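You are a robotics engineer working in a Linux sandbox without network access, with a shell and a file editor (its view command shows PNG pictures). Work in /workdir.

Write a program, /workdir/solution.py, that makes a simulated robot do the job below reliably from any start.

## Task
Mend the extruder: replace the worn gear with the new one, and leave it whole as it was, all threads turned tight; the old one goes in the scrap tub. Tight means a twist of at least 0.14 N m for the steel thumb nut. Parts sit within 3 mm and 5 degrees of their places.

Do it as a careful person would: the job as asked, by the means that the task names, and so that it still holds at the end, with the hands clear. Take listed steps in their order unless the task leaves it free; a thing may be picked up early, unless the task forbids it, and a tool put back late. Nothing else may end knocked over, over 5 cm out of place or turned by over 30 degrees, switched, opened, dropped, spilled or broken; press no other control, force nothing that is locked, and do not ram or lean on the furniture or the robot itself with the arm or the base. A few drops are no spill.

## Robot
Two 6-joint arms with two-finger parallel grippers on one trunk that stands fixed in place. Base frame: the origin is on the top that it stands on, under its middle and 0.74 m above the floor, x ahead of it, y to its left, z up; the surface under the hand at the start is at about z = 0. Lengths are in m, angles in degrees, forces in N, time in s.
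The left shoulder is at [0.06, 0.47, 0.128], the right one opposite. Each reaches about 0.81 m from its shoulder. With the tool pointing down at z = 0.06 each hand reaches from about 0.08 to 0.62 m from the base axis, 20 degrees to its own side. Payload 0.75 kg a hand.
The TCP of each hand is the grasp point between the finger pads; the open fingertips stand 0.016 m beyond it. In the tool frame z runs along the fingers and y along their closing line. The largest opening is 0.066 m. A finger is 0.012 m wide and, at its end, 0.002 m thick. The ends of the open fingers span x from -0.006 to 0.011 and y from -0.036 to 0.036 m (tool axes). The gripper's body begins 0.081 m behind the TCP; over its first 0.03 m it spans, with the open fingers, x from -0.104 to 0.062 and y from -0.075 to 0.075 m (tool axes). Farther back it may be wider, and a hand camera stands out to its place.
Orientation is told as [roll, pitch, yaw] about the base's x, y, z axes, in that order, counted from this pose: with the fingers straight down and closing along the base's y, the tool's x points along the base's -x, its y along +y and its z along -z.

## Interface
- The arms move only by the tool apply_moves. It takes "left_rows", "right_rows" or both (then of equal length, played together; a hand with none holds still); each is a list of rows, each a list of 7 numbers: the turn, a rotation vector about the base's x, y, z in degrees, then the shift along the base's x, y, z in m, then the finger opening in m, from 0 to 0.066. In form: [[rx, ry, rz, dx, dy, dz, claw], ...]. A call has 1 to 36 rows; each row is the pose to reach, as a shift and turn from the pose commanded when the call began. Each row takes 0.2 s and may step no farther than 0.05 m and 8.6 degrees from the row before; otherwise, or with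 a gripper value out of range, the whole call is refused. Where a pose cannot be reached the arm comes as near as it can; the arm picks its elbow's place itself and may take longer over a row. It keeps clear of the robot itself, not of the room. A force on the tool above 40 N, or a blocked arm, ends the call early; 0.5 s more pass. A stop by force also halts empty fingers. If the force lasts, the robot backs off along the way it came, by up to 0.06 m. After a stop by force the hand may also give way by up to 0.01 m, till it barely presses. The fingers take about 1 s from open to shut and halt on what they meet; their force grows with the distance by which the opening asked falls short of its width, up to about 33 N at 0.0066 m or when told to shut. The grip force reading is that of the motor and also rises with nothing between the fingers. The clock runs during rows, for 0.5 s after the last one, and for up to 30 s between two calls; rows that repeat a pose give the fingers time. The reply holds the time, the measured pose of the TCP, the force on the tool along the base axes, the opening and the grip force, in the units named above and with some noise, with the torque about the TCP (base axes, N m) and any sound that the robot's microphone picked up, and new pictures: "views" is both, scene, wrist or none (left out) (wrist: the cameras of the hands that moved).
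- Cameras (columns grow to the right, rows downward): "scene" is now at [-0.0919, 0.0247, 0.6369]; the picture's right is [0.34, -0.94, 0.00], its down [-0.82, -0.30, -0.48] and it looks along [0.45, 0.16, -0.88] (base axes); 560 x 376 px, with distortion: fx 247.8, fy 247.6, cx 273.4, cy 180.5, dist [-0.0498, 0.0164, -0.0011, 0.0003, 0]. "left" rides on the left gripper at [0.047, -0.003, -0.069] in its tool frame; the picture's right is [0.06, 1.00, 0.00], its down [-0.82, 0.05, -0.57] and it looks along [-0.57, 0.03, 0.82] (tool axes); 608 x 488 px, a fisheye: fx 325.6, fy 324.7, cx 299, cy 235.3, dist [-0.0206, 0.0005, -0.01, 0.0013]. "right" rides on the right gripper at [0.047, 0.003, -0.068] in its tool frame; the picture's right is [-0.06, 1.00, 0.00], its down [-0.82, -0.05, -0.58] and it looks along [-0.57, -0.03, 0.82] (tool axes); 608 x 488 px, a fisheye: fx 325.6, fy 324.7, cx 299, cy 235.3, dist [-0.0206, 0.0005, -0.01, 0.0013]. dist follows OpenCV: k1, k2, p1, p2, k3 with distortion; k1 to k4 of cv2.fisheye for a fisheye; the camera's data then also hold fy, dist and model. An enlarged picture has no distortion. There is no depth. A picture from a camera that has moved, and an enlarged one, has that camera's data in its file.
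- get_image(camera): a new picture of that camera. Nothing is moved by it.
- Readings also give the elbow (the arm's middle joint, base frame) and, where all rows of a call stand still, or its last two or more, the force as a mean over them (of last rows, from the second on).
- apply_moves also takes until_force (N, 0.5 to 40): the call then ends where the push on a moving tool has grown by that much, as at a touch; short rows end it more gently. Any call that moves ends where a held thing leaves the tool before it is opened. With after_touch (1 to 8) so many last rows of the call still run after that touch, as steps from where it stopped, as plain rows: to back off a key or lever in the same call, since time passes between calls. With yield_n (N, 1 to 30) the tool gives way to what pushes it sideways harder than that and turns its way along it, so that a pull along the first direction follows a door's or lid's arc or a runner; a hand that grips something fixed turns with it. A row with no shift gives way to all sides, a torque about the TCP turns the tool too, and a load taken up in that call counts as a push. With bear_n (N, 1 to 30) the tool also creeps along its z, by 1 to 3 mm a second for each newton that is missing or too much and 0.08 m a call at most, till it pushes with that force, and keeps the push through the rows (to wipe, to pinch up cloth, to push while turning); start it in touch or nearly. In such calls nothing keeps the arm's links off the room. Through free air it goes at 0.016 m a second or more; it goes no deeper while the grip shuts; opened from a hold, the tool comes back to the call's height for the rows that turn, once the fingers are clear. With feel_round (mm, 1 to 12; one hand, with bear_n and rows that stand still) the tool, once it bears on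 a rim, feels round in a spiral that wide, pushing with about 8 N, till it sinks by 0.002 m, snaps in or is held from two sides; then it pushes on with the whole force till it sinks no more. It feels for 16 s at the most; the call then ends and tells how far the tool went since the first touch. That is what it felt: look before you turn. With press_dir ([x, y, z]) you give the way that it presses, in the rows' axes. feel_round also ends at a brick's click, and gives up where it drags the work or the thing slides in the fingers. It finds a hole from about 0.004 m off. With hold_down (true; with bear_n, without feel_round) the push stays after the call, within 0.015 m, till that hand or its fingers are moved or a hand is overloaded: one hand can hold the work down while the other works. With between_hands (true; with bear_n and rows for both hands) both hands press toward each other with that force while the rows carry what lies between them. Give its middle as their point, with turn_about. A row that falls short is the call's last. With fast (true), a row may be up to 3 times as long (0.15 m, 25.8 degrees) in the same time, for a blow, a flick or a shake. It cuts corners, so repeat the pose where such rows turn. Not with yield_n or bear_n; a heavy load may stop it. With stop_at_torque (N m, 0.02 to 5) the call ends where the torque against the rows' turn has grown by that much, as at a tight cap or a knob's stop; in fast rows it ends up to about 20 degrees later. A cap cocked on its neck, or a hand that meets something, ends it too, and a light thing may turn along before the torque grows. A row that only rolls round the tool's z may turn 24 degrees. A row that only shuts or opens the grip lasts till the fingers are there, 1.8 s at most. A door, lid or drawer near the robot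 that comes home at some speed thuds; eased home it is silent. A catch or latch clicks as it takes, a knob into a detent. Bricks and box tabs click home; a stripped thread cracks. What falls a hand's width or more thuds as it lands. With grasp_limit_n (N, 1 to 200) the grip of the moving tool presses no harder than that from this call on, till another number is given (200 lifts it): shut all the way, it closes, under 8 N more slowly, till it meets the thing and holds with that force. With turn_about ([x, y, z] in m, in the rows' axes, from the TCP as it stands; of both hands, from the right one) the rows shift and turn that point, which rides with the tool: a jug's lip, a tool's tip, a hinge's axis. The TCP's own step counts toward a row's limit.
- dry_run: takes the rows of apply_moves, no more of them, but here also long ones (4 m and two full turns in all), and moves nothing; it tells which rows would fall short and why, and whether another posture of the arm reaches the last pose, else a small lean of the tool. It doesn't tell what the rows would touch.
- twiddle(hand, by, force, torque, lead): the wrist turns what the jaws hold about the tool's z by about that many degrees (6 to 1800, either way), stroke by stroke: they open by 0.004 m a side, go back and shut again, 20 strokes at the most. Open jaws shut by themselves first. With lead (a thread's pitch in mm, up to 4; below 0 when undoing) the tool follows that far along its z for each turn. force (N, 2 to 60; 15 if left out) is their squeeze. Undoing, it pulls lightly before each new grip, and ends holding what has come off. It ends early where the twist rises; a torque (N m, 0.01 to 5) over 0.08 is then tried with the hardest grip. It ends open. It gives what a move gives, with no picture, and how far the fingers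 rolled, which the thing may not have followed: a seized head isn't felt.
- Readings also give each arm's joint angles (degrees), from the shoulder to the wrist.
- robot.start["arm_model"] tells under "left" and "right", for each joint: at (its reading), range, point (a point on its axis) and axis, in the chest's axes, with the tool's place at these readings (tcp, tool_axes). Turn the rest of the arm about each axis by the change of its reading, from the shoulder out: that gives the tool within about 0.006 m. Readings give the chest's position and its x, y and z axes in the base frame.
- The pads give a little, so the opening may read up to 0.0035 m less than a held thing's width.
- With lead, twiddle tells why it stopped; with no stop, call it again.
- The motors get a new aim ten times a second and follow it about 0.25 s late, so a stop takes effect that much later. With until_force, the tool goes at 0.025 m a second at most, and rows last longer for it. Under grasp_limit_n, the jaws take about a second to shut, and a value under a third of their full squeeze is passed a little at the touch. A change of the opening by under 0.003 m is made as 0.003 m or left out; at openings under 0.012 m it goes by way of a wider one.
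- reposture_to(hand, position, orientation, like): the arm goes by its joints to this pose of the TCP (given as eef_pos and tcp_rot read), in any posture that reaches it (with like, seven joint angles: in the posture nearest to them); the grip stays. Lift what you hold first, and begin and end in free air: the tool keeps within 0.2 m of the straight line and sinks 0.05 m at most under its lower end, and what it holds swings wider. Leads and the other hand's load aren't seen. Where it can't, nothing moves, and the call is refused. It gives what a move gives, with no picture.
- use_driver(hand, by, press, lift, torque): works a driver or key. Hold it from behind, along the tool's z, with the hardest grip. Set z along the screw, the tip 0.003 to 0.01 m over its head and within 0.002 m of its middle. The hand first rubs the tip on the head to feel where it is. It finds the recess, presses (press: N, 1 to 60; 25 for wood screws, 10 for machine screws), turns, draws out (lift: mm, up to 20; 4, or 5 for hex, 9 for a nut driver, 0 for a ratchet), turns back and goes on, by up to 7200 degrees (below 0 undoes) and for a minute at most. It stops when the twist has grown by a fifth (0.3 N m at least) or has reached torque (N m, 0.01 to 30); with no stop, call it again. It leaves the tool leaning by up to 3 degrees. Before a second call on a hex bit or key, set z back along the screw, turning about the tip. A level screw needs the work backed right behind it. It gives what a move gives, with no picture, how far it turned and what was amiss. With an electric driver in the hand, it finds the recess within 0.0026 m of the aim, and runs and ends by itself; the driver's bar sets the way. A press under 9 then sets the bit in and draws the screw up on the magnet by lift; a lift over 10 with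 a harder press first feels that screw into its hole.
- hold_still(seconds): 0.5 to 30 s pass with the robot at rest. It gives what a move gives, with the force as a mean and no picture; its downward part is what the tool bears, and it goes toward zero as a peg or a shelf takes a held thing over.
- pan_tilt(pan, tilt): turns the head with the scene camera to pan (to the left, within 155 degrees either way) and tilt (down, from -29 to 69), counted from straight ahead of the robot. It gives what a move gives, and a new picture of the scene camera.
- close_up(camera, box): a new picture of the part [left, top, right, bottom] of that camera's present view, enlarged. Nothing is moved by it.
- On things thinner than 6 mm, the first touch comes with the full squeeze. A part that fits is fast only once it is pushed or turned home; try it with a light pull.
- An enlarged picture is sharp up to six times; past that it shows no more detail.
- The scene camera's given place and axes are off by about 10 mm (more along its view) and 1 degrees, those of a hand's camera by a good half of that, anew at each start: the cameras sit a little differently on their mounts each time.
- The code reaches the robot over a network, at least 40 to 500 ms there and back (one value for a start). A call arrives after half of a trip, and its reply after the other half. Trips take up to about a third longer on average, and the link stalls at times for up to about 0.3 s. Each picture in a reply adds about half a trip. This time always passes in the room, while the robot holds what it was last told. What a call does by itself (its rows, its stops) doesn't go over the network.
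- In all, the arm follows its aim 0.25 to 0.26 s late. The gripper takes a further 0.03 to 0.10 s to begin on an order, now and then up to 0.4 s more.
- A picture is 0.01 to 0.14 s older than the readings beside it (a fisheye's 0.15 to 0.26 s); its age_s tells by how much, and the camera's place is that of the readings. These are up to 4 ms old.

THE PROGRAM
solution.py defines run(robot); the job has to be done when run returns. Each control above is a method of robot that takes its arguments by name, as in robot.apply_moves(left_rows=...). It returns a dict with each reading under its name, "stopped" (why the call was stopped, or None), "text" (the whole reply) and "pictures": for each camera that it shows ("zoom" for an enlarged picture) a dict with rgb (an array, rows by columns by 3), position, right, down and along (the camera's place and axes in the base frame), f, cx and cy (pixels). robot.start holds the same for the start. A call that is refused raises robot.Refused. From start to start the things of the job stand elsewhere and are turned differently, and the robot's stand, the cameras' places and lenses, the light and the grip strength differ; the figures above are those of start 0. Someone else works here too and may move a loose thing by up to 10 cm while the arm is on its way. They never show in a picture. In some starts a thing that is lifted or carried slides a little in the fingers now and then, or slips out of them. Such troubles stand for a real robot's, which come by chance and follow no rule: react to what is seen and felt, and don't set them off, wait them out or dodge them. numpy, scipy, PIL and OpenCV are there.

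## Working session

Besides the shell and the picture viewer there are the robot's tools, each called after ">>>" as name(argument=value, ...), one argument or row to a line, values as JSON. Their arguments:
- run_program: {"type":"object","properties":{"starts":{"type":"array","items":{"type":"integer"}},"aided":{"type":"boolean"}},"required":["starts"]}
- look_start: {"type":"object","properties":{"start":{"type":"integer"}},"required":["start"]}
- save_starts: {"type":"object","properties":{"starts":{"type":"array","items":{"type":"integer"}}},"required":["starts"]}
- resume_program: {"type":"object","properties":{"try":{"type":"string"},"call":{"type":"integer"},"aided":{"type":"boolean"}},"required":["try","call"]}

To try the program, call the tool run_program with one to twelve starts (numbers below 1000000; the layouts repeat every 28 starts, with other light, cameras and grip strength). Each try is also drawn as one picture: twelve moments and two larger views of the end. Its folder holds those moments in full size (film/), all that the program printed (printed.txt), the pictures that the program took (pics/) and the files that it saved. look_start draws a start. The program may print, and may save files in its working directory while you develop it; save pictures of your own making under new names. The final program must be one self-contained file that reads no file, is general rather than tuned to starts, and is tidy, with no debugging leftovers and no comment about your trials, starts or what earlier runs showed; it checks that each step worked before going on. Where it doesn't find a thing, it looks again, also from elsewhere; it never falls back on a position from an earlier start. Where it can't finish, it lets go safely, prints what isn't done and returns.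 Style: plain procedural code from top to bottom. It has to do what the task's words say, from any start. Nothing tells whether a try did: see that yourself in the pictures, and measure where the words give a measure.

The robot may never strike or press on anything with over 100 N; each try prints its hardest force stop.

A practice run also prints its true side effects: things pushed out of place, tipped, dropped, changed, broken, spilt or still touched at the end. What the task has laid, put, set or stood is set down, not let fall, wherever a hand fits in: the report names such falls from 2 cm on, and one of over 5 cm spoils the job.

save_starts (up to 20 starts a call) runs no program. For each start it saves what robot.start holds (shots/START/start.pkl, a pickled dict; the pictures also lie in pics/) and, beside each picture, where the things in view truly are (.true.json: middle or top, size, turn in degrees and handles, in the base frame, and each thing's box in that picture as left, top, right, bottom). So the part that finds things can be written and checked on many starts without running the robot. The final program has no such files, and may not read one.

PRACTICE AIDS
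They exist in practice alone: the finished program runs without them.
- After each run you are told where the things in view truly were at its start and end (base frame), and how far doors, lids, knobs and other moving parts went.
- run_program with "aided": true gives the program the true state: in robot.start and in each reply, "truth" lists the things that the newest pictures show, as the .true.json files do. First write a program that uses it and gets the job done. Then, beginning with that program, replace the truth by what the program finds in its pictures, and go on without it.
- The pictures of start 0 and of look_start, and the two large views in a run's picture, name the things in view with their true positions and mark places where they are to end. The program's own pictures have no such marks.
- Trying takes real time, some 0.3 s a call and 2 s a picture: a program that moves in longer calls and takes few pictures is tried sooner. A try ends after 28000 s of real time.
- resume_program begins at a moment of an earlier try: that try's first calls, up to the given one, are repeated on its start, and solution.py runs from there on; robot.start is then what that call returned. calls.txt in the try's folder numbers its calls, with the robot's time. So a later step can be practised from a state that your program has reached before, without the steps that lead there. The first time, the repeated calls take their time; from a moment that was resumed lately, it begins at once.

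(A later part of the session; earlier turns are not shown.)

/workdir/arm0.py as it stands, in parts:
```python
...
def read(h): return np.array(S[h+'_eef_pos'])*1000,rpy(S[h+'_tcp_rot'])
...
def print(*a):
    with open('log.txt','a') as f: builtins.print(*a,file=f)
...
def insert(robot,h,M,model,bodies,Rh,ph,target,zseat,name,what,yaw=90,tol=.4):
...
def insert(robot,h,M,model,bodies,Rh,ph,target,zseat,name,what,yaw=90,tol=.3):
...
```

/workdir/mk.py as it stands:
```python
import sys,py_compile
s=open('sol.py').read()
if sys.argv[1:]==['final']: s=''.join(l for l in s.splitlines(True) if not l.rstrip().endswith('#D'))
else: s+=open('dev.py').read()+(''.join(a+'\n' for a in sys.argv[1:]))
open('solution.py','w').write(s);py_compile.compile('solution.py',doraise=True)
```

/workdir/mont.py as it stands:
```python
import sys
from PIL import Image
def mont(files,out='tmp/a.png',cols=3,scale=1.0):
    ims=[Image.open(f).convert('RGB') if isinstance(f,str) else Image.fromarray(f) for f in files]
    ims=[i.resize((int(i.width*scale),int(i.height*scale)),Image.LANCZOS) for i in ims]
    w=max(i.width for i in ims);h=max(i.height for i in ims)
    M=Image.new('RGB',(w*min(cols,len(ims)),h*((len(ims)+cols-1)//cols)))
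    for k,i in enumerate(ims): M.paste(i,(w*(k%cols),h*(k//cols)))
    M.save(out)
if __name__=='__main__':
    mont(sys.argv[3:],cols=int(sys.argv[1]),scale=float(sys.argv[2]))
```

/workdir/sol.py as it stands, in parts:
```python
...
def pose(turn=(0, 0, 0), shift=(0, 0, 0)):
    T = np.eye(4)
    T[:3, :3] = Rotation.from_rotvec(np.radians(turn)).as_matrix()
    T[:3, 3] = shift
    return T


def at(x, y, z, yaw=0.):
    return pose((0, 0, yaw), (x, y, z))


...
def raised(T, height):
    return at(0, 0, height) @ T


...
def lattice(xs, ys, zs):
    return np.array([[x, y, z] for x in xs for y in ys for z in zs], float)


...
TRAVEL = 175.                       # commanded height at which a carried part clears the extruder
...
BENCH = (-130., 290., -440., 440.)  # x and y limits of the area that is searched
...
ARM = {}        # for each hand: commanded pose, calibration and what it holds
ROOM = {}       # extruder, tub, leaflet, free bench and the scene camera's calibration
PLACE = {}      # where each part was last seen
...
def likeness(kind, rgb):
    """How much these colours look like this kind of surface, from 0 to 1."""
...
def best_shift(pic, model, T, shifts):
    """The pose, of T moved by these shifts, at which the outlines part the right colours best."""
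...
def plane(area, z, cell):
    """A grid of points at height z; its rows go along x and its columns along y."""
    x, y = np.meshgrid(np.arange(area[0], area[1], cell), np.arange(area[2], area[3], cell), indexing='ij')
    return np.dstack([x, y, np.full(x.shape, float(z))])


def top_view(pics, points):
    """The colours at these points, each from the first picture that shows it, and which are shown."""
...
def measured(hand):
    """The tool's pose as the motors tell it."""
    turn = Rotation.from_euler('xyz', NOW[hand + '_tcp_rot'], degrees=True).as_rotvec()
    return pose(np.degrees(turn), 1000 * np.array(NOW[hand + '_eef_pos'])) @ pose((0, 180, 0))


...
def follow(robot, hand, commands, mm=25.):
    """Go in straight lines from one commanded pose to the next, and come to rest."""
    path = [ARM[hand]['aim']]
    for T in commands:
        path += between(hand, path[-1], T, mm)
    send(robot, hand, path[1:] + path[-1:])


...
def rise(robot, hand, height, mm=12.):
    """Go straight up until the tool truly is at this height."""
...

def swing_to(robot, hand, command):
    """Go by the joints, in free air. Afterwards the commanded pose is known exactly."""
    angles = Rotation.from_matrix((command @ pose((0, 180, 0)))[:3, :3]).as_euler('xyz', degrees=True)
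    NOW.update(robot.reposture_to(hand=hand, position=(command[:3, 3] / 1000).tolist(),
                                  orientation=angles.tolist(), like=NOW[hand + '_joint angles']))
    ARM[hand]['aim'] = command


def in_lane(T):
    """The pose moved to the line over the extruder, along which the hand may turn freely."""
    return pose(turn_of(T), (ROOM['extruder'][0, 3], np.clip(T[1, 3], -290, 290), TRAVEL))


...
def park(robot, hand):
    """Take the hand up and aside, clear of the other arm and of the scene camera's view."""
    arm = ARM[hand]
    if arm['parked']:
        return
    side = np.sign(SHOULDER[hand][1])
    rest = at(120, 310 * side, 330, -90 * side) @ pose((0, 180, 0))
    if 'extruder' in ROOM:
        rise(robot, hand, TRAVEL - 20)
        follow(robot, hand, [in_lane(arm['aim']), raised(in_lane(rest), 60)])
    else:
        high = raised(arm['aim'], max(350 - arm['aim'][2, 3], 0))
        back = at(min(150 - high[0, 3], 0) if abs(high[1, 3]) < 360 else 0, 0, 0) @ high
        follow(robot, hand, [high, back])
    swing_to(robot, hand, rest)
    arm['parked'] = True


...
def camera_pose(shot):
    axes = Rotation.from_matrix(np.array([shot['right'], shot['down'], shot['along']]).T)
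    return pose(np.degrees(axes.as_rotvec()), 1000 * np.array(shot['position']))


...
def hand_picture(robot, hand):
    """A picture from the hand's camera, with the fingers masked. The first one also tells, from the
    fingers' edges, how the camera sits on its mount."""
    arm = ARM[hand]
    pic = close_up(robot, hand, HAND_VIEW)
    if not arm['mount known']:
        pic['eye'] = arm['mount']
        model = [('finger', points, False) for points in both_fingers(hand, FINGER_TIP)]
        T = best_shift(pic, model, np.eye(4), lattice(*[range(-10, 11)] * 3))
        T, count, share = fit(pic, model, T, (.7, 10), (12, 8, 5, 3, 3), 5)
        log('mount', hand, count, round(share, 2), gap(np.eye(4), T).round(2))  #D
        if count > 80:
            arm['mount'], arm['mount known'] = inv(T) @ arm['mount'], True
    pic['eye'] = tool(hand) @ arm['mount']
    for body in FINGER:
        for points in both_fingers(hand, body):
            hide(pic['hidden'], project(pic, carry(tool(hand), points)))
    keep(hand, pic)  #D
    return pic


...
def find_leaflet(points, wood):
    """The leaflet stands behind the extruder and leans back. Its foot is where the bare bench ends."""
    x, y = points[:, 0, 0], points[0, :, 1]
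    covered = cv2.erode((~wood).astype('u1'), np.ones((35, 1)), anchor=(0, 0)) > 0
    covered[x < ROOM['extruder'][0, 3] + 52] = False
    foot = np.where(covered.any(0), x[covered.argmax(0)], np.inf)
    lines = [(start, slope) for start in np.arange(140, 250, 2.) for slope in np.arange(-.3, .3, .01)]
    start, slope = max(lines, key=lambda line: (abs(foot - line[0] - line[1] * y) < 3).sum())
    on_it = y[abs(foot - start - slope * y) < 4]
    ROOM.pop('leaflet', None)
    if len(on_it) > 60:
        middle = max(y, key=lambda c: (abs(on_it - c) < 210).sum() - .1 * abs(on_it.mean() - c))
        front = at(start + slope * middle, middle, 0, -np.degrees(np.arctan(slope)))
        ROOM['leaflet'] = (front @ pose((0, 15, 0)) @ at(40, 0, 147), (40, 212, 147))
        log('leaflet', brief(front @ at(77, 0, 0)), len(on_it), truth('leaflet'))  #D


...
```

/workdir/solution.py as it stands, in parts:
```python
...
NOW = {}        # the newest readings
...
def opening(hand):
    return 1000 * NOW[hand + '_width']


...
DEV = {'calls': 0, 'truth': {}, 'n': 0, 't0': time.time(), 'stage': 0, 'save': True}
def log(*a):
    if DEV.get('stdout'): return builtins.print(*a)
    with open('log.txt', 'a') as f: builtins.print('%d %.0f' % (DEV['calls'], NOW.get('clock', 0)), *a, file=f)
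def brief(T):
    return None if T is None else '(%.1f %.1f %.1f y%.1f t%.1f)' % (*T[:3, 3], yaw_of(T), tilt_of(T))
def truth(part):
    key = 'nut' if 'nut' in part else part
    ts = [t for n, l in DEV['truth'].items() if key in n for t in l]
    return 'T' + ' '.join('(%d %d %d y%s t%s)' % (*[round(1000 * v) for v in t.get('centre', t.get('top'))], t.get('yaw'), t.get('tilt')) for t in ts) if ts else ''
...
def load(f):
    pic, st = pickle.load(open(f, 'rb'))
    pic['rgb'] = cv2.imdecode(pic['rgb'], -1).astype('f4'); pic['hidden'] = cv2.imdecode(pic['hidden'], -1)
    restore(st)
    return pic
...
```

```bash
cd /workdir && sed -n 800,1182p sol.py
```

```text
    """With the hands out of the way, find the tub, the leaflet and the free bench. Gives the pictures."""
    for hand in ARM:
        park(robot, hand)
    pics = [scene_picture(robot, BENCH[:2] + span) for span in ((BENCH[2], 10), (-10, BENCH[3]))]
    for tub in patches(pics, 'red', BENCH, 30, 4000)[:1]:
        ROOM['tub'] = tub
        log('tub', brief(tub), truth('scrap tub'))  #D
    points = plane(BENCH, 0, 2.)
    image = top_view(pics, points)[0]
    wood = cv2.medianBlur((likeness('wood', image) > .5).astype('u1'), 3) > 0
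    find_leaflet(points, wood)
    ROOM['bench'] = (points, wood)
    keep_map(image, wood)  #D
    return pics


def search(robot, part, pics=None):
    """Find a part whose place is not known: with the scene camera, and else with the hands' cameras."""
    pics = pics or survey(robot)
    for guess in guesses_for(pics, part, BENCH, 0, .8):
        pic = scene_picture(robot, around(guess, 80 if part == 'bridge' else 45), 30)
        T = confirm(pic, part, [guess], (3, 3) if part == 'bridge' else (1, 3))
        if T is not None and -8 < T[2, 3] < 12:
            log('search', part, brief(T), truth(part))  #D
            PLACE[part] = T
            return
    for hand in ARM:
        get_acquainted(robot, hand)
        side = np.sign(SHOULDER[hand][1])
        for y in (40, 120, 200, 280):
            for x in (90, 0):
                view = stance((x, y * side, TRAVEL - 12), -90 * side)
                if passable(robot, hand, view):
                    travel(robot, hand, view)
                    pic = hand_picture(robot, hand)
                    T = confirm(pic, part, guesses_for([pic], part, around(view, 130), 0, .5), (3, 5))
                    if T is not None and -8 < T[2, 3] < 12:
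                        PLACE[part] = T
                        return
    raise RuntimeError('the %s was not found' % part)


# ---------------------------------------------------------------------------- handling parts

def grip_point(part, T, lean=0.):
    return carry(T, (0, 0, SHAPE[part]['grip'] + .08 * abs(lean)))


def fetch(robot, part, goal=None):
    """Pick the part up, in a way that lets the hand take it on to the goal. Gives the hand."""
    for hand, arm in ARM.items():
        if arm['holds'] == part:
            return hand
    if part not in PLACE:
        search(robot, part)
    planned, shape = PLACE[part], SHAPE[part]
    options = []
    for hand in ARM:
        side = np.sign(SHOULDER[hand][1])
        if part == 'bridge':
            yaws = [yaw_of(planned) - 90 * side]
        else:
            yaws = [-90 * side] if part in MOUNTED else range(0, 360, 10)
        ends = [grip_point(part, planned if goal is None else goal)]
        options += [(.3 * abs(lean) + 2 * (hand == 'left'), hand, stance(grip_point(part, planned, lean), yaw, lean))
                    for lean in lean_to_reach(hand, ends[0]) for yaw in yaws]
    hand, grip = choose(robot, options, part)
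    arm = ARM[hand]
    get_acquainted(robot, hand)
    travel(robot, hand, raised(grip, 45))
    fingers(robot, hand, shape['width'] + 12)
    offset = inv(at(*planned[:3, 3], yaw_of(planned) * (part == 'bridge'))) @ grip
    for tries in (1, 4):
        T = look_at(robot, hand, part)
        turn = wrap(yaw_of(T) - yaw_of(planned)) if part == 'bridge' else 0
        if apart(T, planned) > 20 or abs(turn) > 10:
            raise RuntimeError('the %s has been moved' % part)
        grip = at(*T[:3, 3], yaw_of(T) * (part == 'bridge')) @ offset
        approach(robot, hand, raised(grip, 12), 1.2, tries=tries)
    if not lower(robot, hand, grip[2, 3] + .5, stride=5) and tool(hand)[2, 3] > grip[2, 3] + 3:
        raise RuntimeError('the fingers met something on the way to the %s' % part)
    fingers(robot, hand, 0)
    log('gripped', part, opening(hand), gap(grip, tool(hand)).round(1), NOW[hand + '_gripper_force'])  #D
    if not -3.5 < opening(hand) - shape['width'] < 1.5:
        raise RuntimeError('the fingers missed the %s' % part)
    arm['holds'], arm['grip'] = part, inv(tool(hand)) @ PLACE.pop(part)
    if part in MOUNTED:
        MOUNTED.remove(part)
        rise(robot, hand, tool(hand)[2, 3] + SEAT[part][2] - T[2, 3] + 5, 5)
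    else:
        rise(robot, hand, tool(hand)[2, 3] + 20, 8)
    return hand


def upright(hand, target, yaw):
    """The tool pose, at about this yaw, at which the held part stands upright at the target."""
    grip = ARM[hand]['grip']
    if ARM[hand]['holds'] == 'bridge':
        return target @ inv(grip)
    start = stance((0, 0, 0), yaw)
    axis = (start @ grip)[:3, 2]
    across = np.cross(axis, (0, 0, 1))
    T = pose(across / (norm(across) + 1e-9) * np.degrees(np.arccos(min(axis[2], 1.)))) @ start
    return at(*(target[:3, 3] - (T @ grip)[:3, 3])) @ T


def let_go(robot, hand):
    """Open the fingers and draw them up off the part."""
    arm = ARM[hand]
    part = arm['holds']
    send(robot, hand, [raised(arm['aim'], 4)])
    PLACE[part], arm['holds'] = tool(hand) @ arm['grip'], None
    fingers(robot, hand, SHAPE[part]['width'] + 12)
    rise(robot, hand, tool(hand)[2, 3] + 25, 8)


def free_spots(part, reserved=()):
    """Poses on the bench with room for the part and the fingers, with their drawbacks, best first."""
    points, wood = ROOM['bench']
    free = wood.copy()
    for other, T in [item for item in PLACE.items() if item[0] not in MOUNTED] + list(reserved):
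        free &= (abs(carry(inv(T), points)[..., :2]) > SHAPE[other]['half'][:2]).any(2)
    free[[0, -1]] = False
    room = 2 * cv2.distanceTransform(free.astype('u1'), cv2.DIST_L2, 5)
    if part == 'bridge':
        room = cv2.erode(room, np.ones((1, 51)))
    else:
        room = room - SHAPE[part]['half'][0] + 9
    reach = norm(points[..., :2] - SHOULDER['right'][:2], axis=2)
    drawback = (.04 * norm(points[..., :2] - ROOM['extruder'][:2, 3], axis=2) - np.minimum(room, 38)
                + .3 * np.maximum(190 - reach, 0) + .1 * np.maximum(reach - 450, 0)
                + .2 * np.maximum(points[..., 0] - ROOM['extruder'][0, 3], 0))
    cells = np.argwhere((room > 22)[::4, ::4]) * 4
    return sorted(((drawback[i, j], at(*points[i, j])) for i, j in cells), key=lambda spot: spot[0])


def put_down(robot, hand, targets, ignored=None):
    """Set the held part down at the best of the targets (drawback, pose)."""
    arm = ARM[hand]
    part = arm['holds']
    yaws = (0,) if part == 'bridge' else range(0, 360, 30)
    _, T = choose(robot, [(drawback, hand, upright(hand, target, yaw))
                          for drawback, target in targets for yaw in yaws], ignored)
    floor = (T @ arm['grip'])[2, 3]
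    travel(robot, hand, raised(T, 45))
    follow(robot, hand, [command_for(hand, raised(T, 14))], 8)
    lower(robot, hand, floor - 15, arm['grip'])
    height = (tool(hand) @ arm['grip'])[2, 3] - floor
    log('put', part, round(height, 1), truth(part))  #D
    if height > 7:
        ROOM['changed'] = True
        raise RuntimeError('something is in the way of the %s' % part)
    let_go(robot, hand)
    look_at(robot, hand, part)


def lay_aside(robot, part):
    hand = fetch(robot, part)
    if ROOM.pop('changed', False):
        survey(robot)
    reserved = [('bridge', T) for _, T in free_spots('bridge')[:1] if 'bridge' in MOUNTED]
    put_down(robot, hand, free_spots(part, reserved)[:40])


def scrap(robot, part):
    if ROOM.pop('changed', False) or 'tub' not in ROOM:
        survey(robot)
    if 'tub' not in ROOM:
        raise RuntimeError('the scrap tub was not found')
    hand = fetch(robot, part, raised(ROOM['tub'], -26))
    put_down(robot, hand, [(0, raised(ROOM['tub'], -26))], 'tub')
    survey(robot)
    if (abs(carry(inv(ROOM['tub']), PLACE[part][:3, 3])[:2]) > (22, 37)).any():
        raise RuntimeError('the %s is not in the tub' % part)


def mount(robot, part):
    """Thread the part onto its pin and let it down to its seat."""
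    _, rest, tip = SEAT[part]
    if part == 'bridge' and not ARM['right']['holds']:
        get_acquainted(robot, 'right')
        travel(robot, 'right', stance(carry(ROOM['extruder'], (0, 0, 128)), yaw_of(ROOM['extruder']) + 90))
        take_bearings(hand_picture(robot, 'right'), 'right')
    hand = fetch(robot, part, seat_of(part))
    arm = ARM[hand]
    yaw = -90 * np.sign(SHOULDER[hand][1])
    travel(robot, hand, upright(hand, seat_of(part, tip + 30), yaw))
    for attempt in range(8):
        approach(robot, hand, upright(hand, seat_of(part, tip + 15), yaw), 1, tries=1)
        pic = look_in_hand(robot, hand)
        if part != 'bridge':
            take_bearings(pic, hand)
        aside = carry(at(0, 0, 0, 137.5 * attempt), (.7 * (attempt > 1), 0, 0))
        target = upright(hand, at(*aside) @ seat_of(part, tip + 3), yaw)
        approach(robot, hand, target, .5, arm['grip'], 8)
        threaded = lower(robot, hand, tip - 4, arm['grip'], 1.7)
        log('thread', part, attempt, threaded, truth(part))  #D
        if threaded:
            break
    else:
        raise RuntimeError('the %s does not go onto its pin' % part)
    for turn in (4, -8, 6, 0):
        lower(robot, hand, rest - 6, arm['grip'], 4)
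        height = (tool(hand) @ arm['grip'])[2, 3] - rest
        log('seat', part, round(height, 1), truth(part))  #D
        if height < 2.5 or not turn:
            break
        follow(robot, hand, [nudge(arm['aim'], np.array([0, 0, turn * (part != 'bridge'), 0, 0, 5]))])
    if height > 2.5:
        raise RuntimeError('the %s does not go down' % part)
    let_go(robot, hand)
    MOUNTED.add(part)
    miss = gap(seat_of(part), look_at(robot, hand, part))
    if norm(miss[3:5]) > 2.5 or abs(miss[5]) > 2:
        raise RuntimeError('the %s does not sit right' % part)


# ---------------------------------------------------------------------------- turning the nuts

def nut_height(robot, nut):
    """Look at the nut on its stud. Gives the height of its underside."""
    get_acquainted(robot, 'right')
    travel(robot, 'right', stance(grip_point(nut, seat_of(nut, NUT_LOOSE + 28)), 90))
    fingers(robot, 'right', 28)
    return look_at(robot, 'right', nut)[2, 3]


def straddle(robot, nut, offset):
    """Put the open fingers round the nut, its axis so far from the tool's."""
    T = stance(grip_point(nut, seat_of(nut, PLACE[nut][2, 3])), 90) @ at(PAD[0] - offset, 0, 0)
    approach(robot, 'right', raised(T, 12), 1., tries=4)
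    if not lower(robot, 'right', T[2, 3] + 1, stride=5):
        raise RuntimeError('the fingers met something on the way to the %s' % nut)
    send(robot, 'right', [raised(ARM['right']['aim'], 4)])


def twist(robot, nut, degrees, torque=None):
    """One slow stroke with the nut in the middle of the pads. Tells whether the torque was reached."""
    straddle(robot, nut, PAD[0])
    fingers(robot, 'right', 0)
    axis = ARM['right']['aim'] @ at(PAD[0], 0, 0)
    before = NOW['right_moment'][2]  #D
    reached = send(robot, 'right', [axis @ at(0, 0, 0, -angle) @ at(-PAD[0], 0, 0)
                                    for angle in np.linspace(0, degrees, 13)], torque=torque)
    log('twist', nut, degrees, torque, reached, before, NOW['right_moment'][2], opening('right'), truth(nut))  #D
    fingers(robot, 'right', 28)
    return reached


def stroke_range(nut):
    """The widest range of the wrist's roll over the nut, either side of 0, that is clear of the leaflet."""
    centre = stance(grip_point(nut, seat_of(nut, NUT_DOWN)), 90)
    boxes = [ROOM['leaflet']] if 'leaflet' in ROOM else []
    ends = []
    for way in (-1, 1):
        angle = 40
        while angle < 150 and clearance(centre @ at(0, 0, 0, -way * (angle + 10)), boxes) > 10:
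            angle += 10
        ends.append(way * angle)
    return ends


def spin(robot, nut, turns, torque=None):
    """Turn the nut stroke by stroke, counterclockwise for turns above 0, or until the torque is met."""
    arm = ARM['right']
    start, end = stroke_range(nut)[::1 if turns > 0 else -1]
    height = PLACE[nut][2, 3]
    straddle(robot, nut, 0)
    hub = arm['aim']
    for _ in range(int(abs(turns) * 360 / abs(end - start)) + 1):
        goal = carry(seat_of(nut, height), (0, 0, NUT['grip'] + PAD[2]))
        hub = at(*np.clip(.6 * (goal - tool('right')[:3, 3]), -3, 3)) @ hub
        now = wrap(yaw_of(arm['aim']) - yaw_of(hub))
        back, forth = ([hub @ at(0, 0, 0, -angle) for angle in np.linspace(a, b, int(abs(b - a) / 22) + 2)]
                       for a, b in ((now, start), (start, end)))
        send(robot, 'right', [arm['aim']] + back, 27)
        if tool('right')[2, 3] < NUT_DOWN + 16.5:
            raise RuntimeError('the fingers have sunk onto the bridge')
        reached = send(robot, 'right', forth, 0, torque)
        log('  stroke', (tool('right')[:3, 3] - goal).round(1), opening('right'), NOW['right_moment'][2], reached, truth(nut))  #D
        height = np.clip(height + PITCH * (end - start) / 360, NUT_DOWN, NUT_LOOSE)
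        if reached:
            break
    fingers(robot, 'right', 28)
    rise(robot, 'right', tool('right')[2, 3] + 15)


def unscrew(robot, nut):
    """Turn the nut until it has left the thread and only rests on the stud."""
    height = nut_height(robot, nut)
    for _ in range(4):
        if height < NUT_DOWN + .7:
            twist(robot, nut, 60)
        spin(robot, nut, (NUT_LOOSE - height) / PITCH + 1)
        height = nut_height(robot, nut)
        if height > NUT_LOOSE - .7:
            return
    raise RuntimeError('the %s does not come loose' % nut)


def screw_down(robot, nut):
    """Run the nut down to the bridge, then tighten it until two strokes have met a twist over 0.14 N m."""
    if nut not in MOUNTED:
        mount(robot, nut)
    for _ in range(4):
        height = nut_height(robot, nut)
        if height < NUT_DOWN + .7:
            break
        spin(robot, nut, -(height - NUT_DOWN) / PITCH - 1.5, .15)
    else:
        raise RuntimeError('the %s does not run down' % nut)
    met = 0
    for torque in (.2, .2, .2, .18, .18, .18, .16, .16, .16, .16):
        met += twist(robot, nut, -60, torque)
        if met == 2:
            return
    raise RuntimeError('the %s does not get tight' % nut)


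# ---------------------------------------------------------------------------- the job

def recover(robot):
    """After a mishap: note what has left the fingers, open empty ones, and lift the hands."""
    for hand, arm in ARM.items():
        if arm['parked']:
            continue
        if arm['holds'] and opening(hand) < SHAPE[arm['holds']]['width'] - 4:
            arm['holds'] = None
        if not arm['holds']:
            fingers(robot, hand, max(opening(hand), 30))
        rise(robot, hand, TRAVEL - 20, 8)
        swing_to(robot, hand, measured(hand))


def persist(robot, action, part):
    """Do one step of the job, and begin it anew after a mishap."""
    for remaining in reversed(range(8)):
        try:
            stage(robot, action, part)  #D
            return action(robot, part)
        except (RuntimeError, robot.Refused) as trouble:
            log('TROUBLE', action.__name__, part, trouble, truth(part))  #D
            recover(robot)
            if not remaining:
                raise


def begin(robot):
    NOW.update(robot.start)
    for store in (ARM, ROOM, PLACE, MOUNTED):
        store.clear()
    for hand in SHOULDER:
        ARM[hand] = {'aim': measured(hand), 'width': min(opening(hand), 66.), 'error': np.zeros(6),
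                     'mount': inv(measured(hand)) @ camera_pose(robot.start['pictures'][hand]),
                     'mount known': False, 'sighted': False, 'parked': False, 'holds': None}
    for hand in ARM:
        park(robot, hand)
    MOUNTED.update(set(SHAPE) - {'new gear'})
    find_extruder(robot)
    for part in MOUNTED:
        PLACE[part] = seat_of(part, NUT_DOWN if SHAPE[part] is NUT else None)
    search(robot, 'new gear')


STEPS = [(unscrew, 'right nut'), (lay_aside, 'right nut'), (unscrew, 'left nut'), (lay_aside, 'left nut'),
         (lay_aside, 'bridge'), (lay_aside, 'bearing'), (scrap, 'worn gear'),
         (mount, 'new gear'), (mount, 'bearing'), (mount, 'bridge'),
         (screw_down, 'right nut'), (screw_down, 'left nut')]


def run(robot):
    done = 0
    try:
        begin(robot)
        for action, part in STEPS:
            persist(robot, action, part)
            done += 1
        print('The gear is replaced and both nuts are tight.')
    except (RuntimeError, robot.Refused) as trouble:
        print('Stopped: %s. Not done: %s.' % (trouble, ', '.join(
            '%s the %s' % (action.__name__.replace('_', ' '), part) for action, part in STEPS[done:])))
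    for hand in ARM:
        park(robot, hand)
```

```bash
cd /workdir && ls runs | tail -5; for s in 28 41 43; do echo == $s; ls runs/021_start$s; cat runs/021_start$s/log.txt | cut -c1-200; cat runs/021_start$s/calls.txt | head -8 | cut -c1-250; done
```

```text
019_start7
020_start7
021_start28
021_start41
021_start43
== 28
calls.txt
film
film.png
k0006_scene.pkl
k0007_extruder.jpg
k0007_scene.pkl
k0008_scene.pkl
k0009_map.jpg
k0009_scene.pkl
k0010_scene.pkl
k0013_bearings.jpg
k0013_right.pkl
k0016_bearings.jpg
k0016_right.pkl
k0019_bearings.jpg
k0019_right.pkl
k0022_bearings.jpg
k0022_right.pkl
log.txt
pics
printed.txt
solution.py
2 2   TEXT ['stopped (right hand): the force on the tool passed its limit at 40 N (the readings are from after the stop); the commanded pose is now the measured one']
7 8 extruder (100.7 -20.6 -11.2 y-0.9 t0.1) 245 0.72
9 8 tub (102.9 246.9 30.0 y-0.8 t0.0) T(95 250 4 y-90.0 tNone) (95 250 15 y-90.0 t0)
9 8 leaflet (274.4 -56.8 0.0 y-0.6 t0.0) 176 T(265 -16 142 y-89.0 t0)
10 8   fit new gear (15.7 125.3 8.3 y0.4 t1.5) 240 0.92 True
10 8 search new gear (15.7 125.3 8.3 y0.4 t1.5) T(9 126 14 y-104.0 t0)
13 19 mount right 147 0.61 [-0.86 -0.47 -0.78 -0.76 -1.29  0.73]
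13 19 bearings right 0 0.0 change [ 0. -0. -0. 40. 40.  0.]
16 23 bearings right 0 0.0 change [ 0.  0. -0. 40. 40.  0.]
19 27 bearings right 0 0.0 change [ 0.  0. -0. 40. 40.  0.]
22 30 bearings right 0 0.0 change [ 0. -0.  0. 40. 40.  0.]
22 30 CRASH Traceback (most recent call last):
  File "solution.py", line 1247, in run
    try: main(robot)
         ~~~~^^^^^^^
  File "solution.py", line 1256, in main
    for h in ARM: get_acquainted(robot,h)
                  ~~~~~~~~~~~~~~^^^^^^^^^
  File "solution.py", line 716, in get_acquainted
    raise RuntimeError('the %s hand cannot find the extruder' % hand)
RuntimeError: the right hand cannot find the extruder

1 1.5 s apply_moves
2 3.5 s reposture_to
3 5.9 s apply_moves
4 8.1 s reposture_to
5 9.6 s pan_tilt
6 10.0 s close_up
7 10.5 s close_up
8 11.0 s close_up
== 41
calls.txt
film
film.png
k0006_scene.pkl
k0007_extruder.jpg
k0007_scene.pkl
k0008_scene.pkl
k0009_map.jpg
k0009_scene.pkl
k0010_scene.pkl
k0013_bearings.jpg
k0013_right.pkl
k0016_bearings.jpg
k0016_right.pkl
k0019_bearings.jpg
k0019_right.pkl
k0022_bearings.jpg
k0022_right.pkl
k0027_bearings.jpg
k0027_left.pkl
log.txt
pics
printed.txt
s0027.pkl
solution.py
7 7 extruder (101.1 -116.4 0.1 y0.5 t0.7) 305 0.86
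9 7 tub (96.0 153.0 30.0 y-0.0 t0.0) T(95 150 4 y-90.0 tNone) (95 150 15 y-90.0 t0)
9 7 leaflet (253.0 -98.9 0.0 y2.3 t0.0) 171 T(243 -105 142 y-88.0 t0)
10 7   fit new gear (191.2 -364.9 7.0 y-0.0 t1.0) 223 0.85 True
10 7 search new gear (191.2 -364.9 7.0 y-0.0 t1.0) T(186 -373 14 y22.0 t0)
13 16 mount right 80 0.35 [-0.18 -0.35 -1.52  9.69 -2.74  7.89]
13 16 bearings right 365 0.93 change [ 4.03  1.04 -0.88 -6.42 29.14 -3.93]
16 20 mount right 73 0.3 [ 0.4  -0.25  0.57 10.91  0.96  3.6 ]
16 20 bearings right 305 0.89 change [-0.11  0.05  0.03 -0.5  -0.7  -2.11]
19 23 mount right 71 0.3 [ 0.29 -0.91 -1.03 10.54 -2.18  4.98]
19 23 bearings right 357 0.87 change [-0.06 -0.01  0.05  1.19  0.64  0.03]
22 27 mount right 152 0.53 [ 0.16 -0.01 -0.25 13.74 -0.31 -6.33]
22 27 bearings right 325 0.96 change [  0.07   0.01   0.24   0.24 -14.21   6.04]
27 37 mount left 114 0.5 [-0.    0.45  0.89 -7.79  1.44  1.23]
27 37 bearings left 400 0.95 change [-2.36  4.56  4.21 -3.41  0.71  6.39]
27 37 bridge [(-34, '(14.0 -144.0 0.0 y-0.0 t0.0)'), (-34, '(14.0 -152.0 0.0 y-0.0 t0.0)')]
27 37 left nut [(-35, '(14.0 -120.0 0.0 y-0.0 t0.0)'), (-35, '(14.0 -112.0 0.0 y-0.0 t0.0)')]
27 37 [-150, 150] [-150, 150]
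27 37 ==== STAGE unscrew right nut real 37
27 37 END real 37
1 1.6 s apply_moves
2 3.5 s reposture_to
3 4.9 s apply_moves
4 7.1 s reposture_to
5 8.6 s pan_tilt
6 8.8 s close_up
7 9.0 s close_up
8 9.3 s close_up
== 43
calls.txt
film
film.png
k0006_scene.pkl
k0007_extruder.jpg
k0007_scene.pkl
k0008_scene.pkl
k0009_map.jpg
k0009_scene.pkl
k0010_scene.pkl
k0013_bearings.jpg
k0013_right.pkl
k0018_bearings.jpg
k0018_left.pkl
log.txt
pics
printed.txt
s0018.pkl
solution.py
7 8 extruder (101.7 -122.8 -15.5 y0.1 t0.5) 316 0.88
9 8 tub (98.5 146.5 30.0 y-0.0 t0.0) T(95 150 4 y-90.0 tNone) (95 150 15 y-90.0 t0)
9 8 leaflet (259.8 -205.1 0.0 y5.1 t0.0) 172 T(249 -197 142 y-85.0 t0)
10 8   fit new gear (6.6 -181.0 9.5 y-0.1 t0.8) 236 0.9 True
10 8 search new gear (6.6 -181.0 9.5 y-0.1 t0.8) T(2 -180 14 y60.0 t0)
13 16 mount right 147 0.53 [-0.68  0.11 -0.7   4.78 -1.62 -6.92]
13 16 bearings right 407 0.97 change [ 0.15 -0.46  3.59  6.57 -0.79 -1.38]
18 27 mount left 121 0.54 [ 0.28 -0.3   0.22 -7.76  4.84 -0.91]
18 27 bearings left 330 0.92 change [ 2.68  1.56  1.5  11.99  7.08 -3.23]
18 27 bridge [(-32, '(-58.0 -128.0 0.0 y-0.0 t0.0)'), (-32, '(-58.0 -136.0 0.0 y-0.0 t0.0)')]
18 27 left nut [(-35, '(22.0 -104.0 0.0 y-0.0 t0.0)'), (-35, '(22.0 -96.0 0.0 y-0.0 t0.0)')]
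18 27 [-60, 150] [-150, 150]
18 27 ==== STAGE unscrew right nut real 25
18 27 END real 25
1 1.8 s apply_moves
2 3.8 s reposture_to
3 5.3 s apply_moves
4 7.7 s reposture_to
5 8.9 s pan_tilt
6 9.0 s close_up
7 9.2 s close_up
8 9.4 s close_up
```

View /workdir/runs/021_start28/film.png

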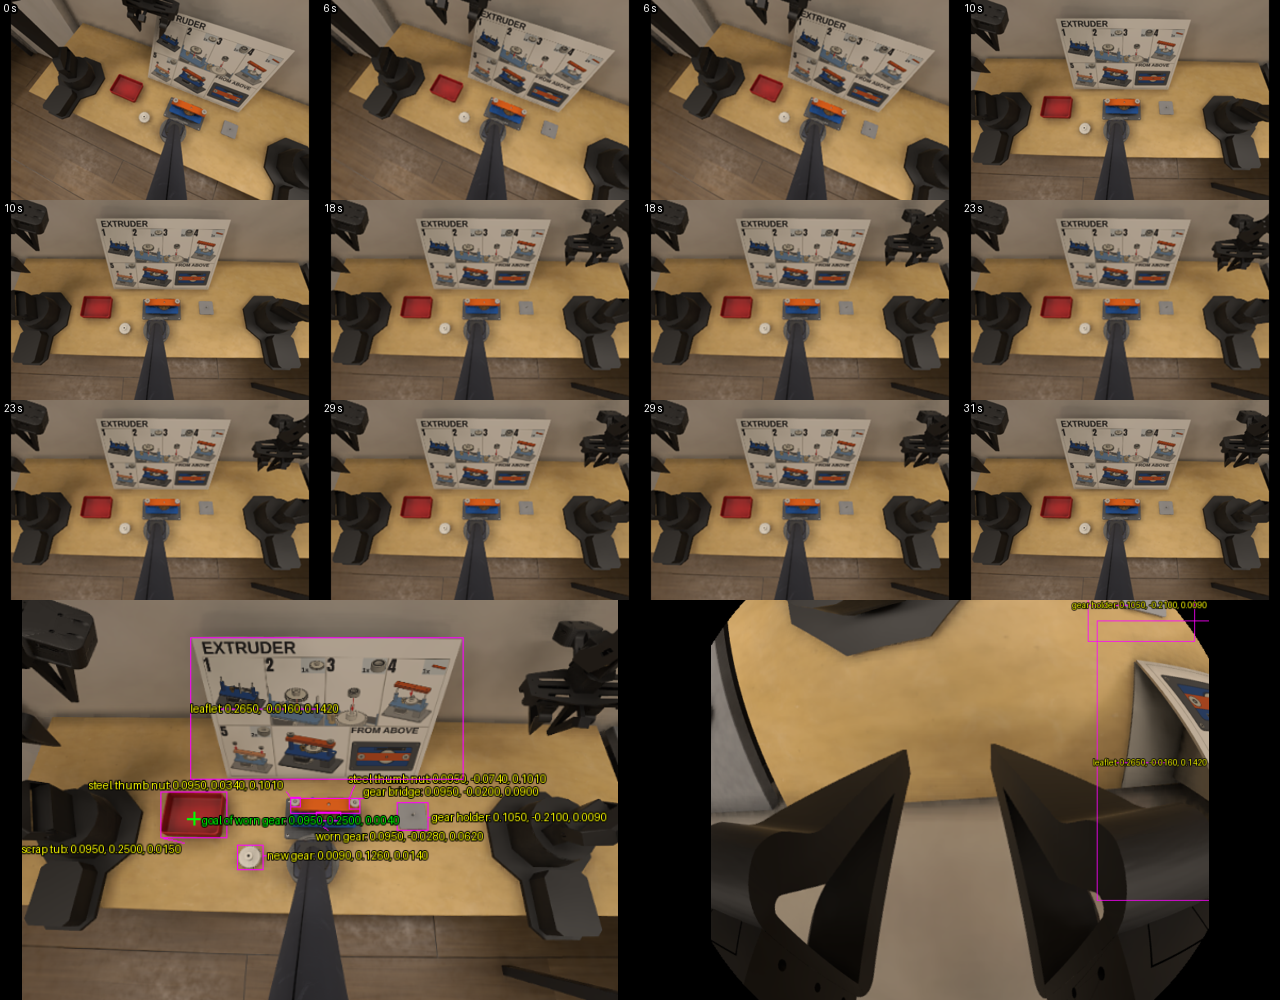

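```bash
cd /workdir && cat > tmp/t.py <<'EOF'
import sys; sys.path.insert(0,'/workdir')
from solution import *
DEV['stdout']=True; DEV['save']=False
ims=[]
for f in ['021_start28/k0013_right','021_start41/k0013_right','021_start41/k0022_right','021_start41/k0027_left','021_start43/k0013_right','021_start43/k0018_left']:
    pic=load('runs/'+f+'.pkl')
    hand=f.split('_')[-1]
    print(f, NOW[hand+'_eef_pos'], NOW[hand+'_tcp_rot'], opening(hand), NOW[hand+'_joint angles'])
    im=pic['rgb'].astype('u1').copy()
    c=cv2.findContours(pic['hidden'],cv2.RETR_LIST,cv2.CHAIN_APPROX_NONE)[0]
    cv2.drawContours(im,c,-1,(0,255,0),1)
    ims.append(im)
m=np.vstack([np.hstack(ims[:3]),np.hstack(ims[3:])])
cv2.imwrite('tmp/a.png',cv2.resize(m,None,fx=.85,fy=.85,interpolation=cv2.INTER_AREA)[...,::-1])
EOF
python3 tmp/t.py
```

```text
021_start28/k0013_right [0.2114, -0.3468, 0.1853] [-3.2, 0.6, -6.5] 30.0 [40.9, -29.0, 0.0, 125.6, -1.7, 86.2, 47.5]
021_start41/k0013_right [0.1012, -0.1541, 0.1614] [0.1, 0.3, 90.0] 29.9 [82.6, -5.9, 0.0, 109.7, 0.0, 76.6, -7.5]
021_start41/k0022_right [0.1068, -0.233, 0.1646] [-0.7, 5.0, 90.8] 29.9 [80.1, -17.5, 0.0, 120.8, -1.6, 81.7, -10.5]
021_start41/k0027_left [0.1021, -0.0783, 0.157] [0.1, -5.2, -89.8] 29.9 [85.5, 38.6, 0.0, 45.5, 0.3, 90.8, -4.4]
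021_start43/k0013_right [0.1022, -0.1614, 0.1604] [0.2, 0.5, 90.0] 30.0 [82.1, -7.0, 0.0, 111.1, 0.1, 76.5, -7.9]
021_start43/k0018_left [0.1033, -0.0835, 0.1538] [0.1, -4.9, -89.9] 30.0 [85.4, 40.6, 0.0, 42.6, 0.3, 92.0, -4.5]
```

View /workdir/tmp/a.png

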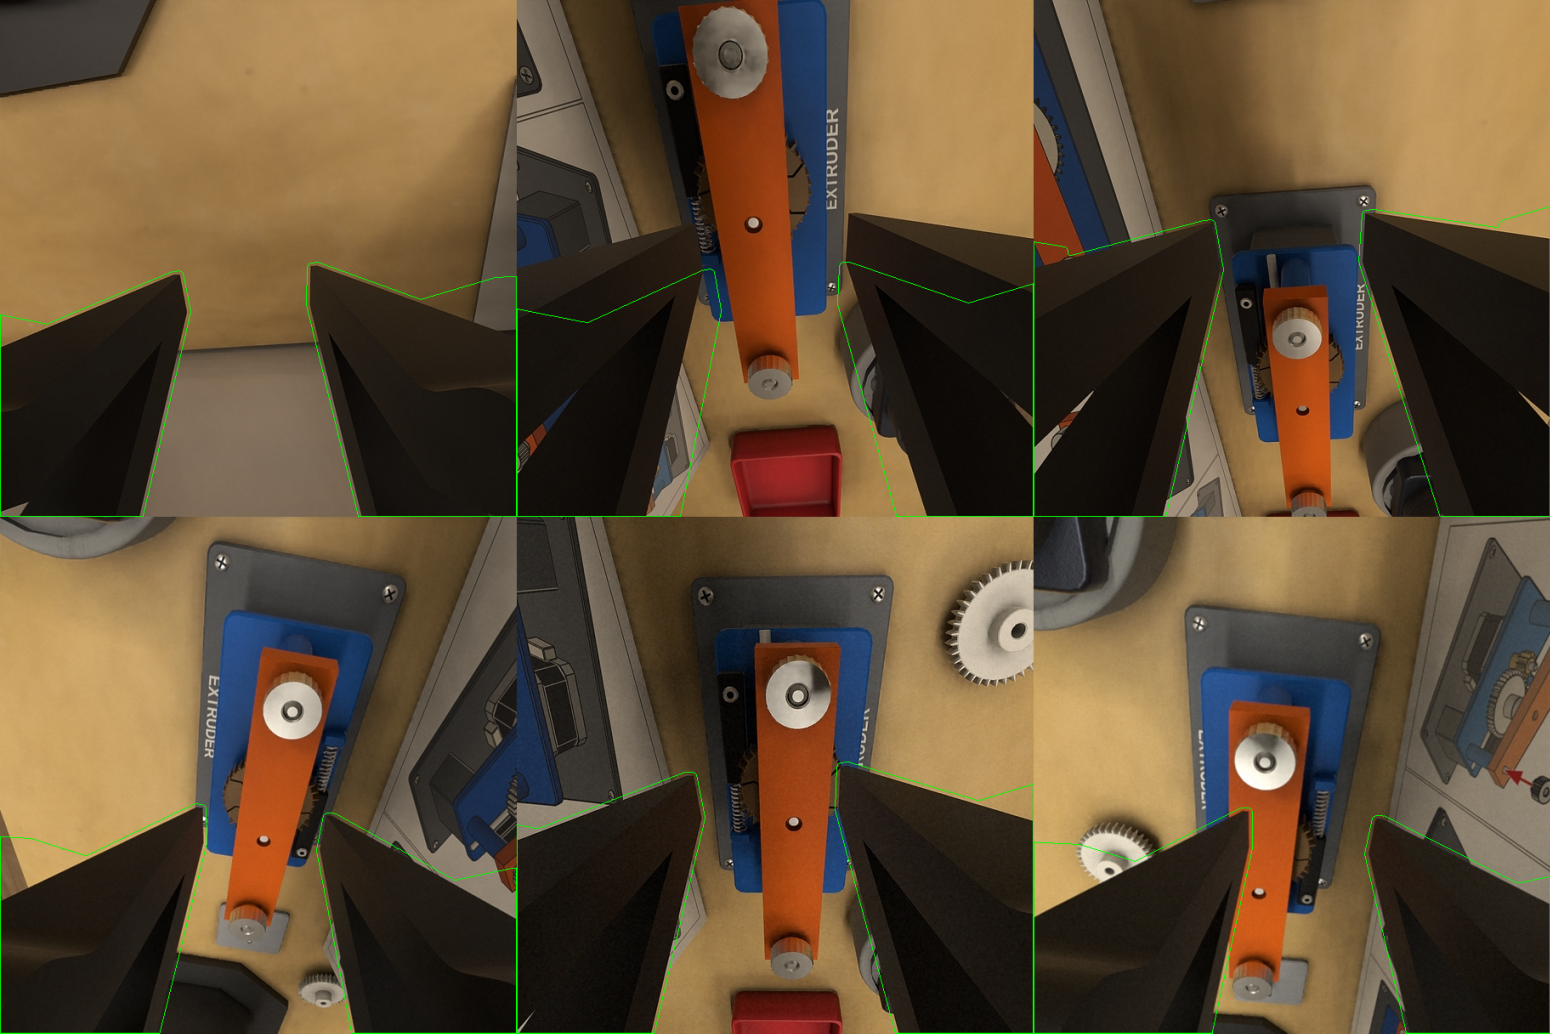

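```bash
cd /workdir && python3 mont.py 3 1.2 runs/021_start28/k0009_map.jpg runs/021_start41/k0009_map.jpg runs/021_start43/k0009_map.jpg
```

```text
(no output)
```

View /workdir/tmp/a.png

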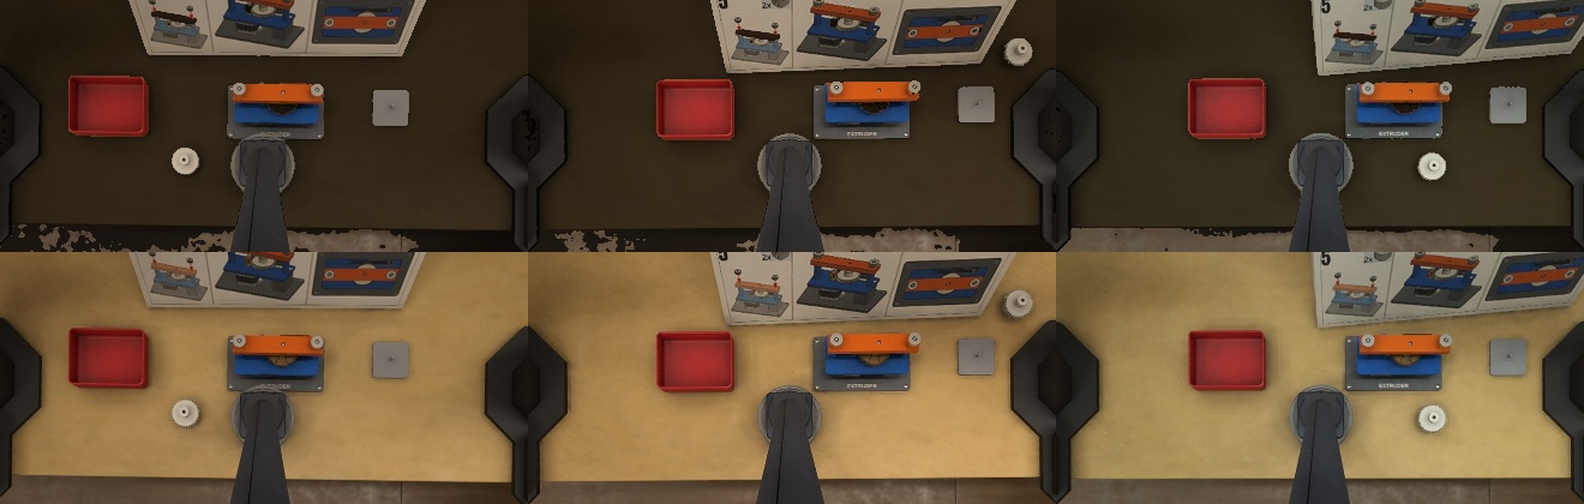

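```bash
cd /workdir && python3 - <<'EOF'
s=open('sol.py').read()
def rep(a,b,n=1):
    global s
    assert s.count(a)==n,(s.count(a),a)
    s=s.replace(a,b)
rep('''def swing_to(robot, hand, command):
    """Go by the joints, in free air. Afterwards the commanded pose is known exactly."""
    angles = Rotation.from_matrix((command @ pose((0, 180, 0)))[:3, :3]).as_euler('xyz', degrees=True)
    NOW.update(robot.reposture_to(hand=hand, position=(command[:3, 3] / 1000).tolist(),
                                  orientation=angles.tolist(), like=NOW[hand + '_joint angles']))
    ARM[hand]['aim'] = command
''','''def reset_aim(robot, hand):
    """Rows are relative. Name the present pose outright, so that the commanded pose is known exactly."""
    aim = ARM[hand]['aim']
    angles = Rotation.from_matrix((aim @ pose((0, 180, 0)))[:3, :3]).as_euler('xyz', degrees=True)
    NOW.update(robot.reposture_to(hand=hand, position=(aim[:3, 3] / 1000).tolist(),
                                  orientation=angles.tolist(), like=NOW[hand + '_joint angles']))
    if NOW['stopped']:
        ARM[hand]['aim'] = measured(hand)
        raise RuntimeError(NOW['stopped'])
''')
rep('''    rest = at(120, 310 * side, 330, -90 * side) @ pose((0, 180, 0))
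    if 'extruder' in ROOM:
        rise(robot, hand, TRAVEL - 20)
        follow(robot, hand, [in_lane(arm['aim']), raised(in_lane(rest), 60)])
    else:
        high = raised(arm['aim'], max(350 - arm['aim'][2, 3], 0))
        back = at(min(150 - high[0, 3], 0) if abs(high[1, 3]) < 360 else 0, 0, 0) @ high
        follow(robot, hand, [high, back])
    swing_to(robot, hand, rest)
    arm['parked'] = True
''','''    rest = at(140, 300 * side, 345, -90 * side) @ pose((0, 180, 0))
    if 'extruder' in ROOM:
        rise(robot, hand, TRAVEL - 20)
        way = [in_lane(arm['aim']), raised(in_lane(rest), 90)]
    else:
        way = [raised(arm['aim'], max(350 - arm['aim'][2, 3], 0))]
        if way[0][1, 3] * side > 430:
            way.append(at(280, 450 * side, 350) @ pose((0, 180, 0)))
    follow(robot, hand, way + [rest])
    reset_aim(robot, hand)
    arm['parked'] = True
''')
rep('''        swing_to(robot, hand, measured(hand))
''','''        reset_aim(robot, hand)
''')
rep('''        T = best_shift(pic, model, np.eye(4), lattice(*[range(-10, 11)] * 3))
''','''        span = np.arange(-24, 25, 1.5)
        T = best_shift(pic, model, np.eye(4), lattice(span, span, range(-24, 25, 4)) @ arm['mount'][:3, :3].T)
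''')
rep("        if count > 80:\n            arm['mount']","        if count > 100:\n            arm['mount']")
rep('''    covered = cv2.erode((~wood).astype('u1'), np.ones((35, 1)), anchor=(0, 0)) > 0
''','''    covered = ~wood & (cv2.blur(wood.astype('f4'), (1, 30), anchor=(0, 0)) < .2)
''')
rep('''    free[[0, -1]] = False
''','''    free &= (points[..., 0] > -70) & (points[..., 0] < 200)
''')
rep('''        if T is not None and -8 < T[2, 3] < 12:
            log('search', part, brief(T), truth(part))  #D
            PLACE[part] = T
            return
''','''        if T is not None and -15 < T[2, 3] < 22:
            ray = T[:3, 3] - pic['eye'][:3, 3]
            PLACE[part] = at(*-ray * T[2, 3] / ray[2]) @ T
            log('search', part, brief(T), brief(PLACE[part]), truth(part))  #D
            return
''')
open('sol.py','w').write(s)
EOF
python3 mk.py && cat > tmp/t.py <<'EOF'
import sys; sys.path.insert(0,'/workdir')
from solution import *
import solution as S
DEV['stdout']=True; DEV['save']=False
for f in ['021_start28/k0013_right','021_start41/k0013_right','021_start41/k0016_right','021_start41/k0019_right','021_start41/k0027_left','021_start43/k0013_right','021_start43/k0018_left']:
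    pic=load('runs/'+f+'.pkl'); hand=f.split('_')[-1]
    pic['hidden'][:]=0
    import json
    st=pickle.load(open('shots/0/start.pkl','rb')); NOW2=dict(NOW); NOW.update(st)
    ARM[hand]['mount']=inv(measured(hand))@camera_pose(st['pictures'][hand]); NOW.update(NOW2)
    ARM[hand]['mount known']=False
    S.close_up=lambda *a: pic
    t=time.time(); hand_picture(None,hand); print(f,round(time.time()-t,1))
for s in (28,41,43):
    pics=[load('runs/021_start%d/k%04d_scene.pkl'%(s,k)) for k in (8,9)]
    points = plane(BENCH, 0, 2.)
    image = top_view(pics, points)[0]
    wood = cv2.medianBlur((likeness('wood', image) > .5).astype('u1'), 3) > 0
    find_leaflet(points, wood)
EOF
python3 tmp/t.py
```

```text
mount right 147 0.61 [-0.81 -0.62 -0.87 -1.24 -1.26  0.57]
021_start28/k0013_right 0.4
mount right 133 0.46 [ 0.15 -0.07 -0.19 12.63  2.08 -6.1 ]
021_start41/k0013_right 0.4
mount right 151 0.52 [ 0.14 -0.1  -0.18 12.63  2.08 -6.09]
021_start41/k0016_right 0.4
mount right 147 0.51 [ 0.1  -0.04 -0.25 12.63  2.07 -6.14]
021_start41/k0019_right 0.4
mount left 114 0.5 [ 0.01  0.44  0.82 -8.78  2.61  1.33]
021_start41/k0027_left 0.3
mount right 147 0.53 [-0.73  0.06 -0.7   5.5   0.42 -6.65]
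021_start43/k0013_right 0.4
mount left 121 0.54 [ 0.27 -0.31  0.2  -7.89  5.94 -1.21]
021_start43/k0018_left 0.4
leaflet (274.8 -20.8 0.0 y-0.6 t0.0) 214 
leaflet (253.2 -102.9 0.0 y2.3 t0.0) 212 
leaflet (259.6 -203.1 0.0 y5.1 t0.0) 212 
```

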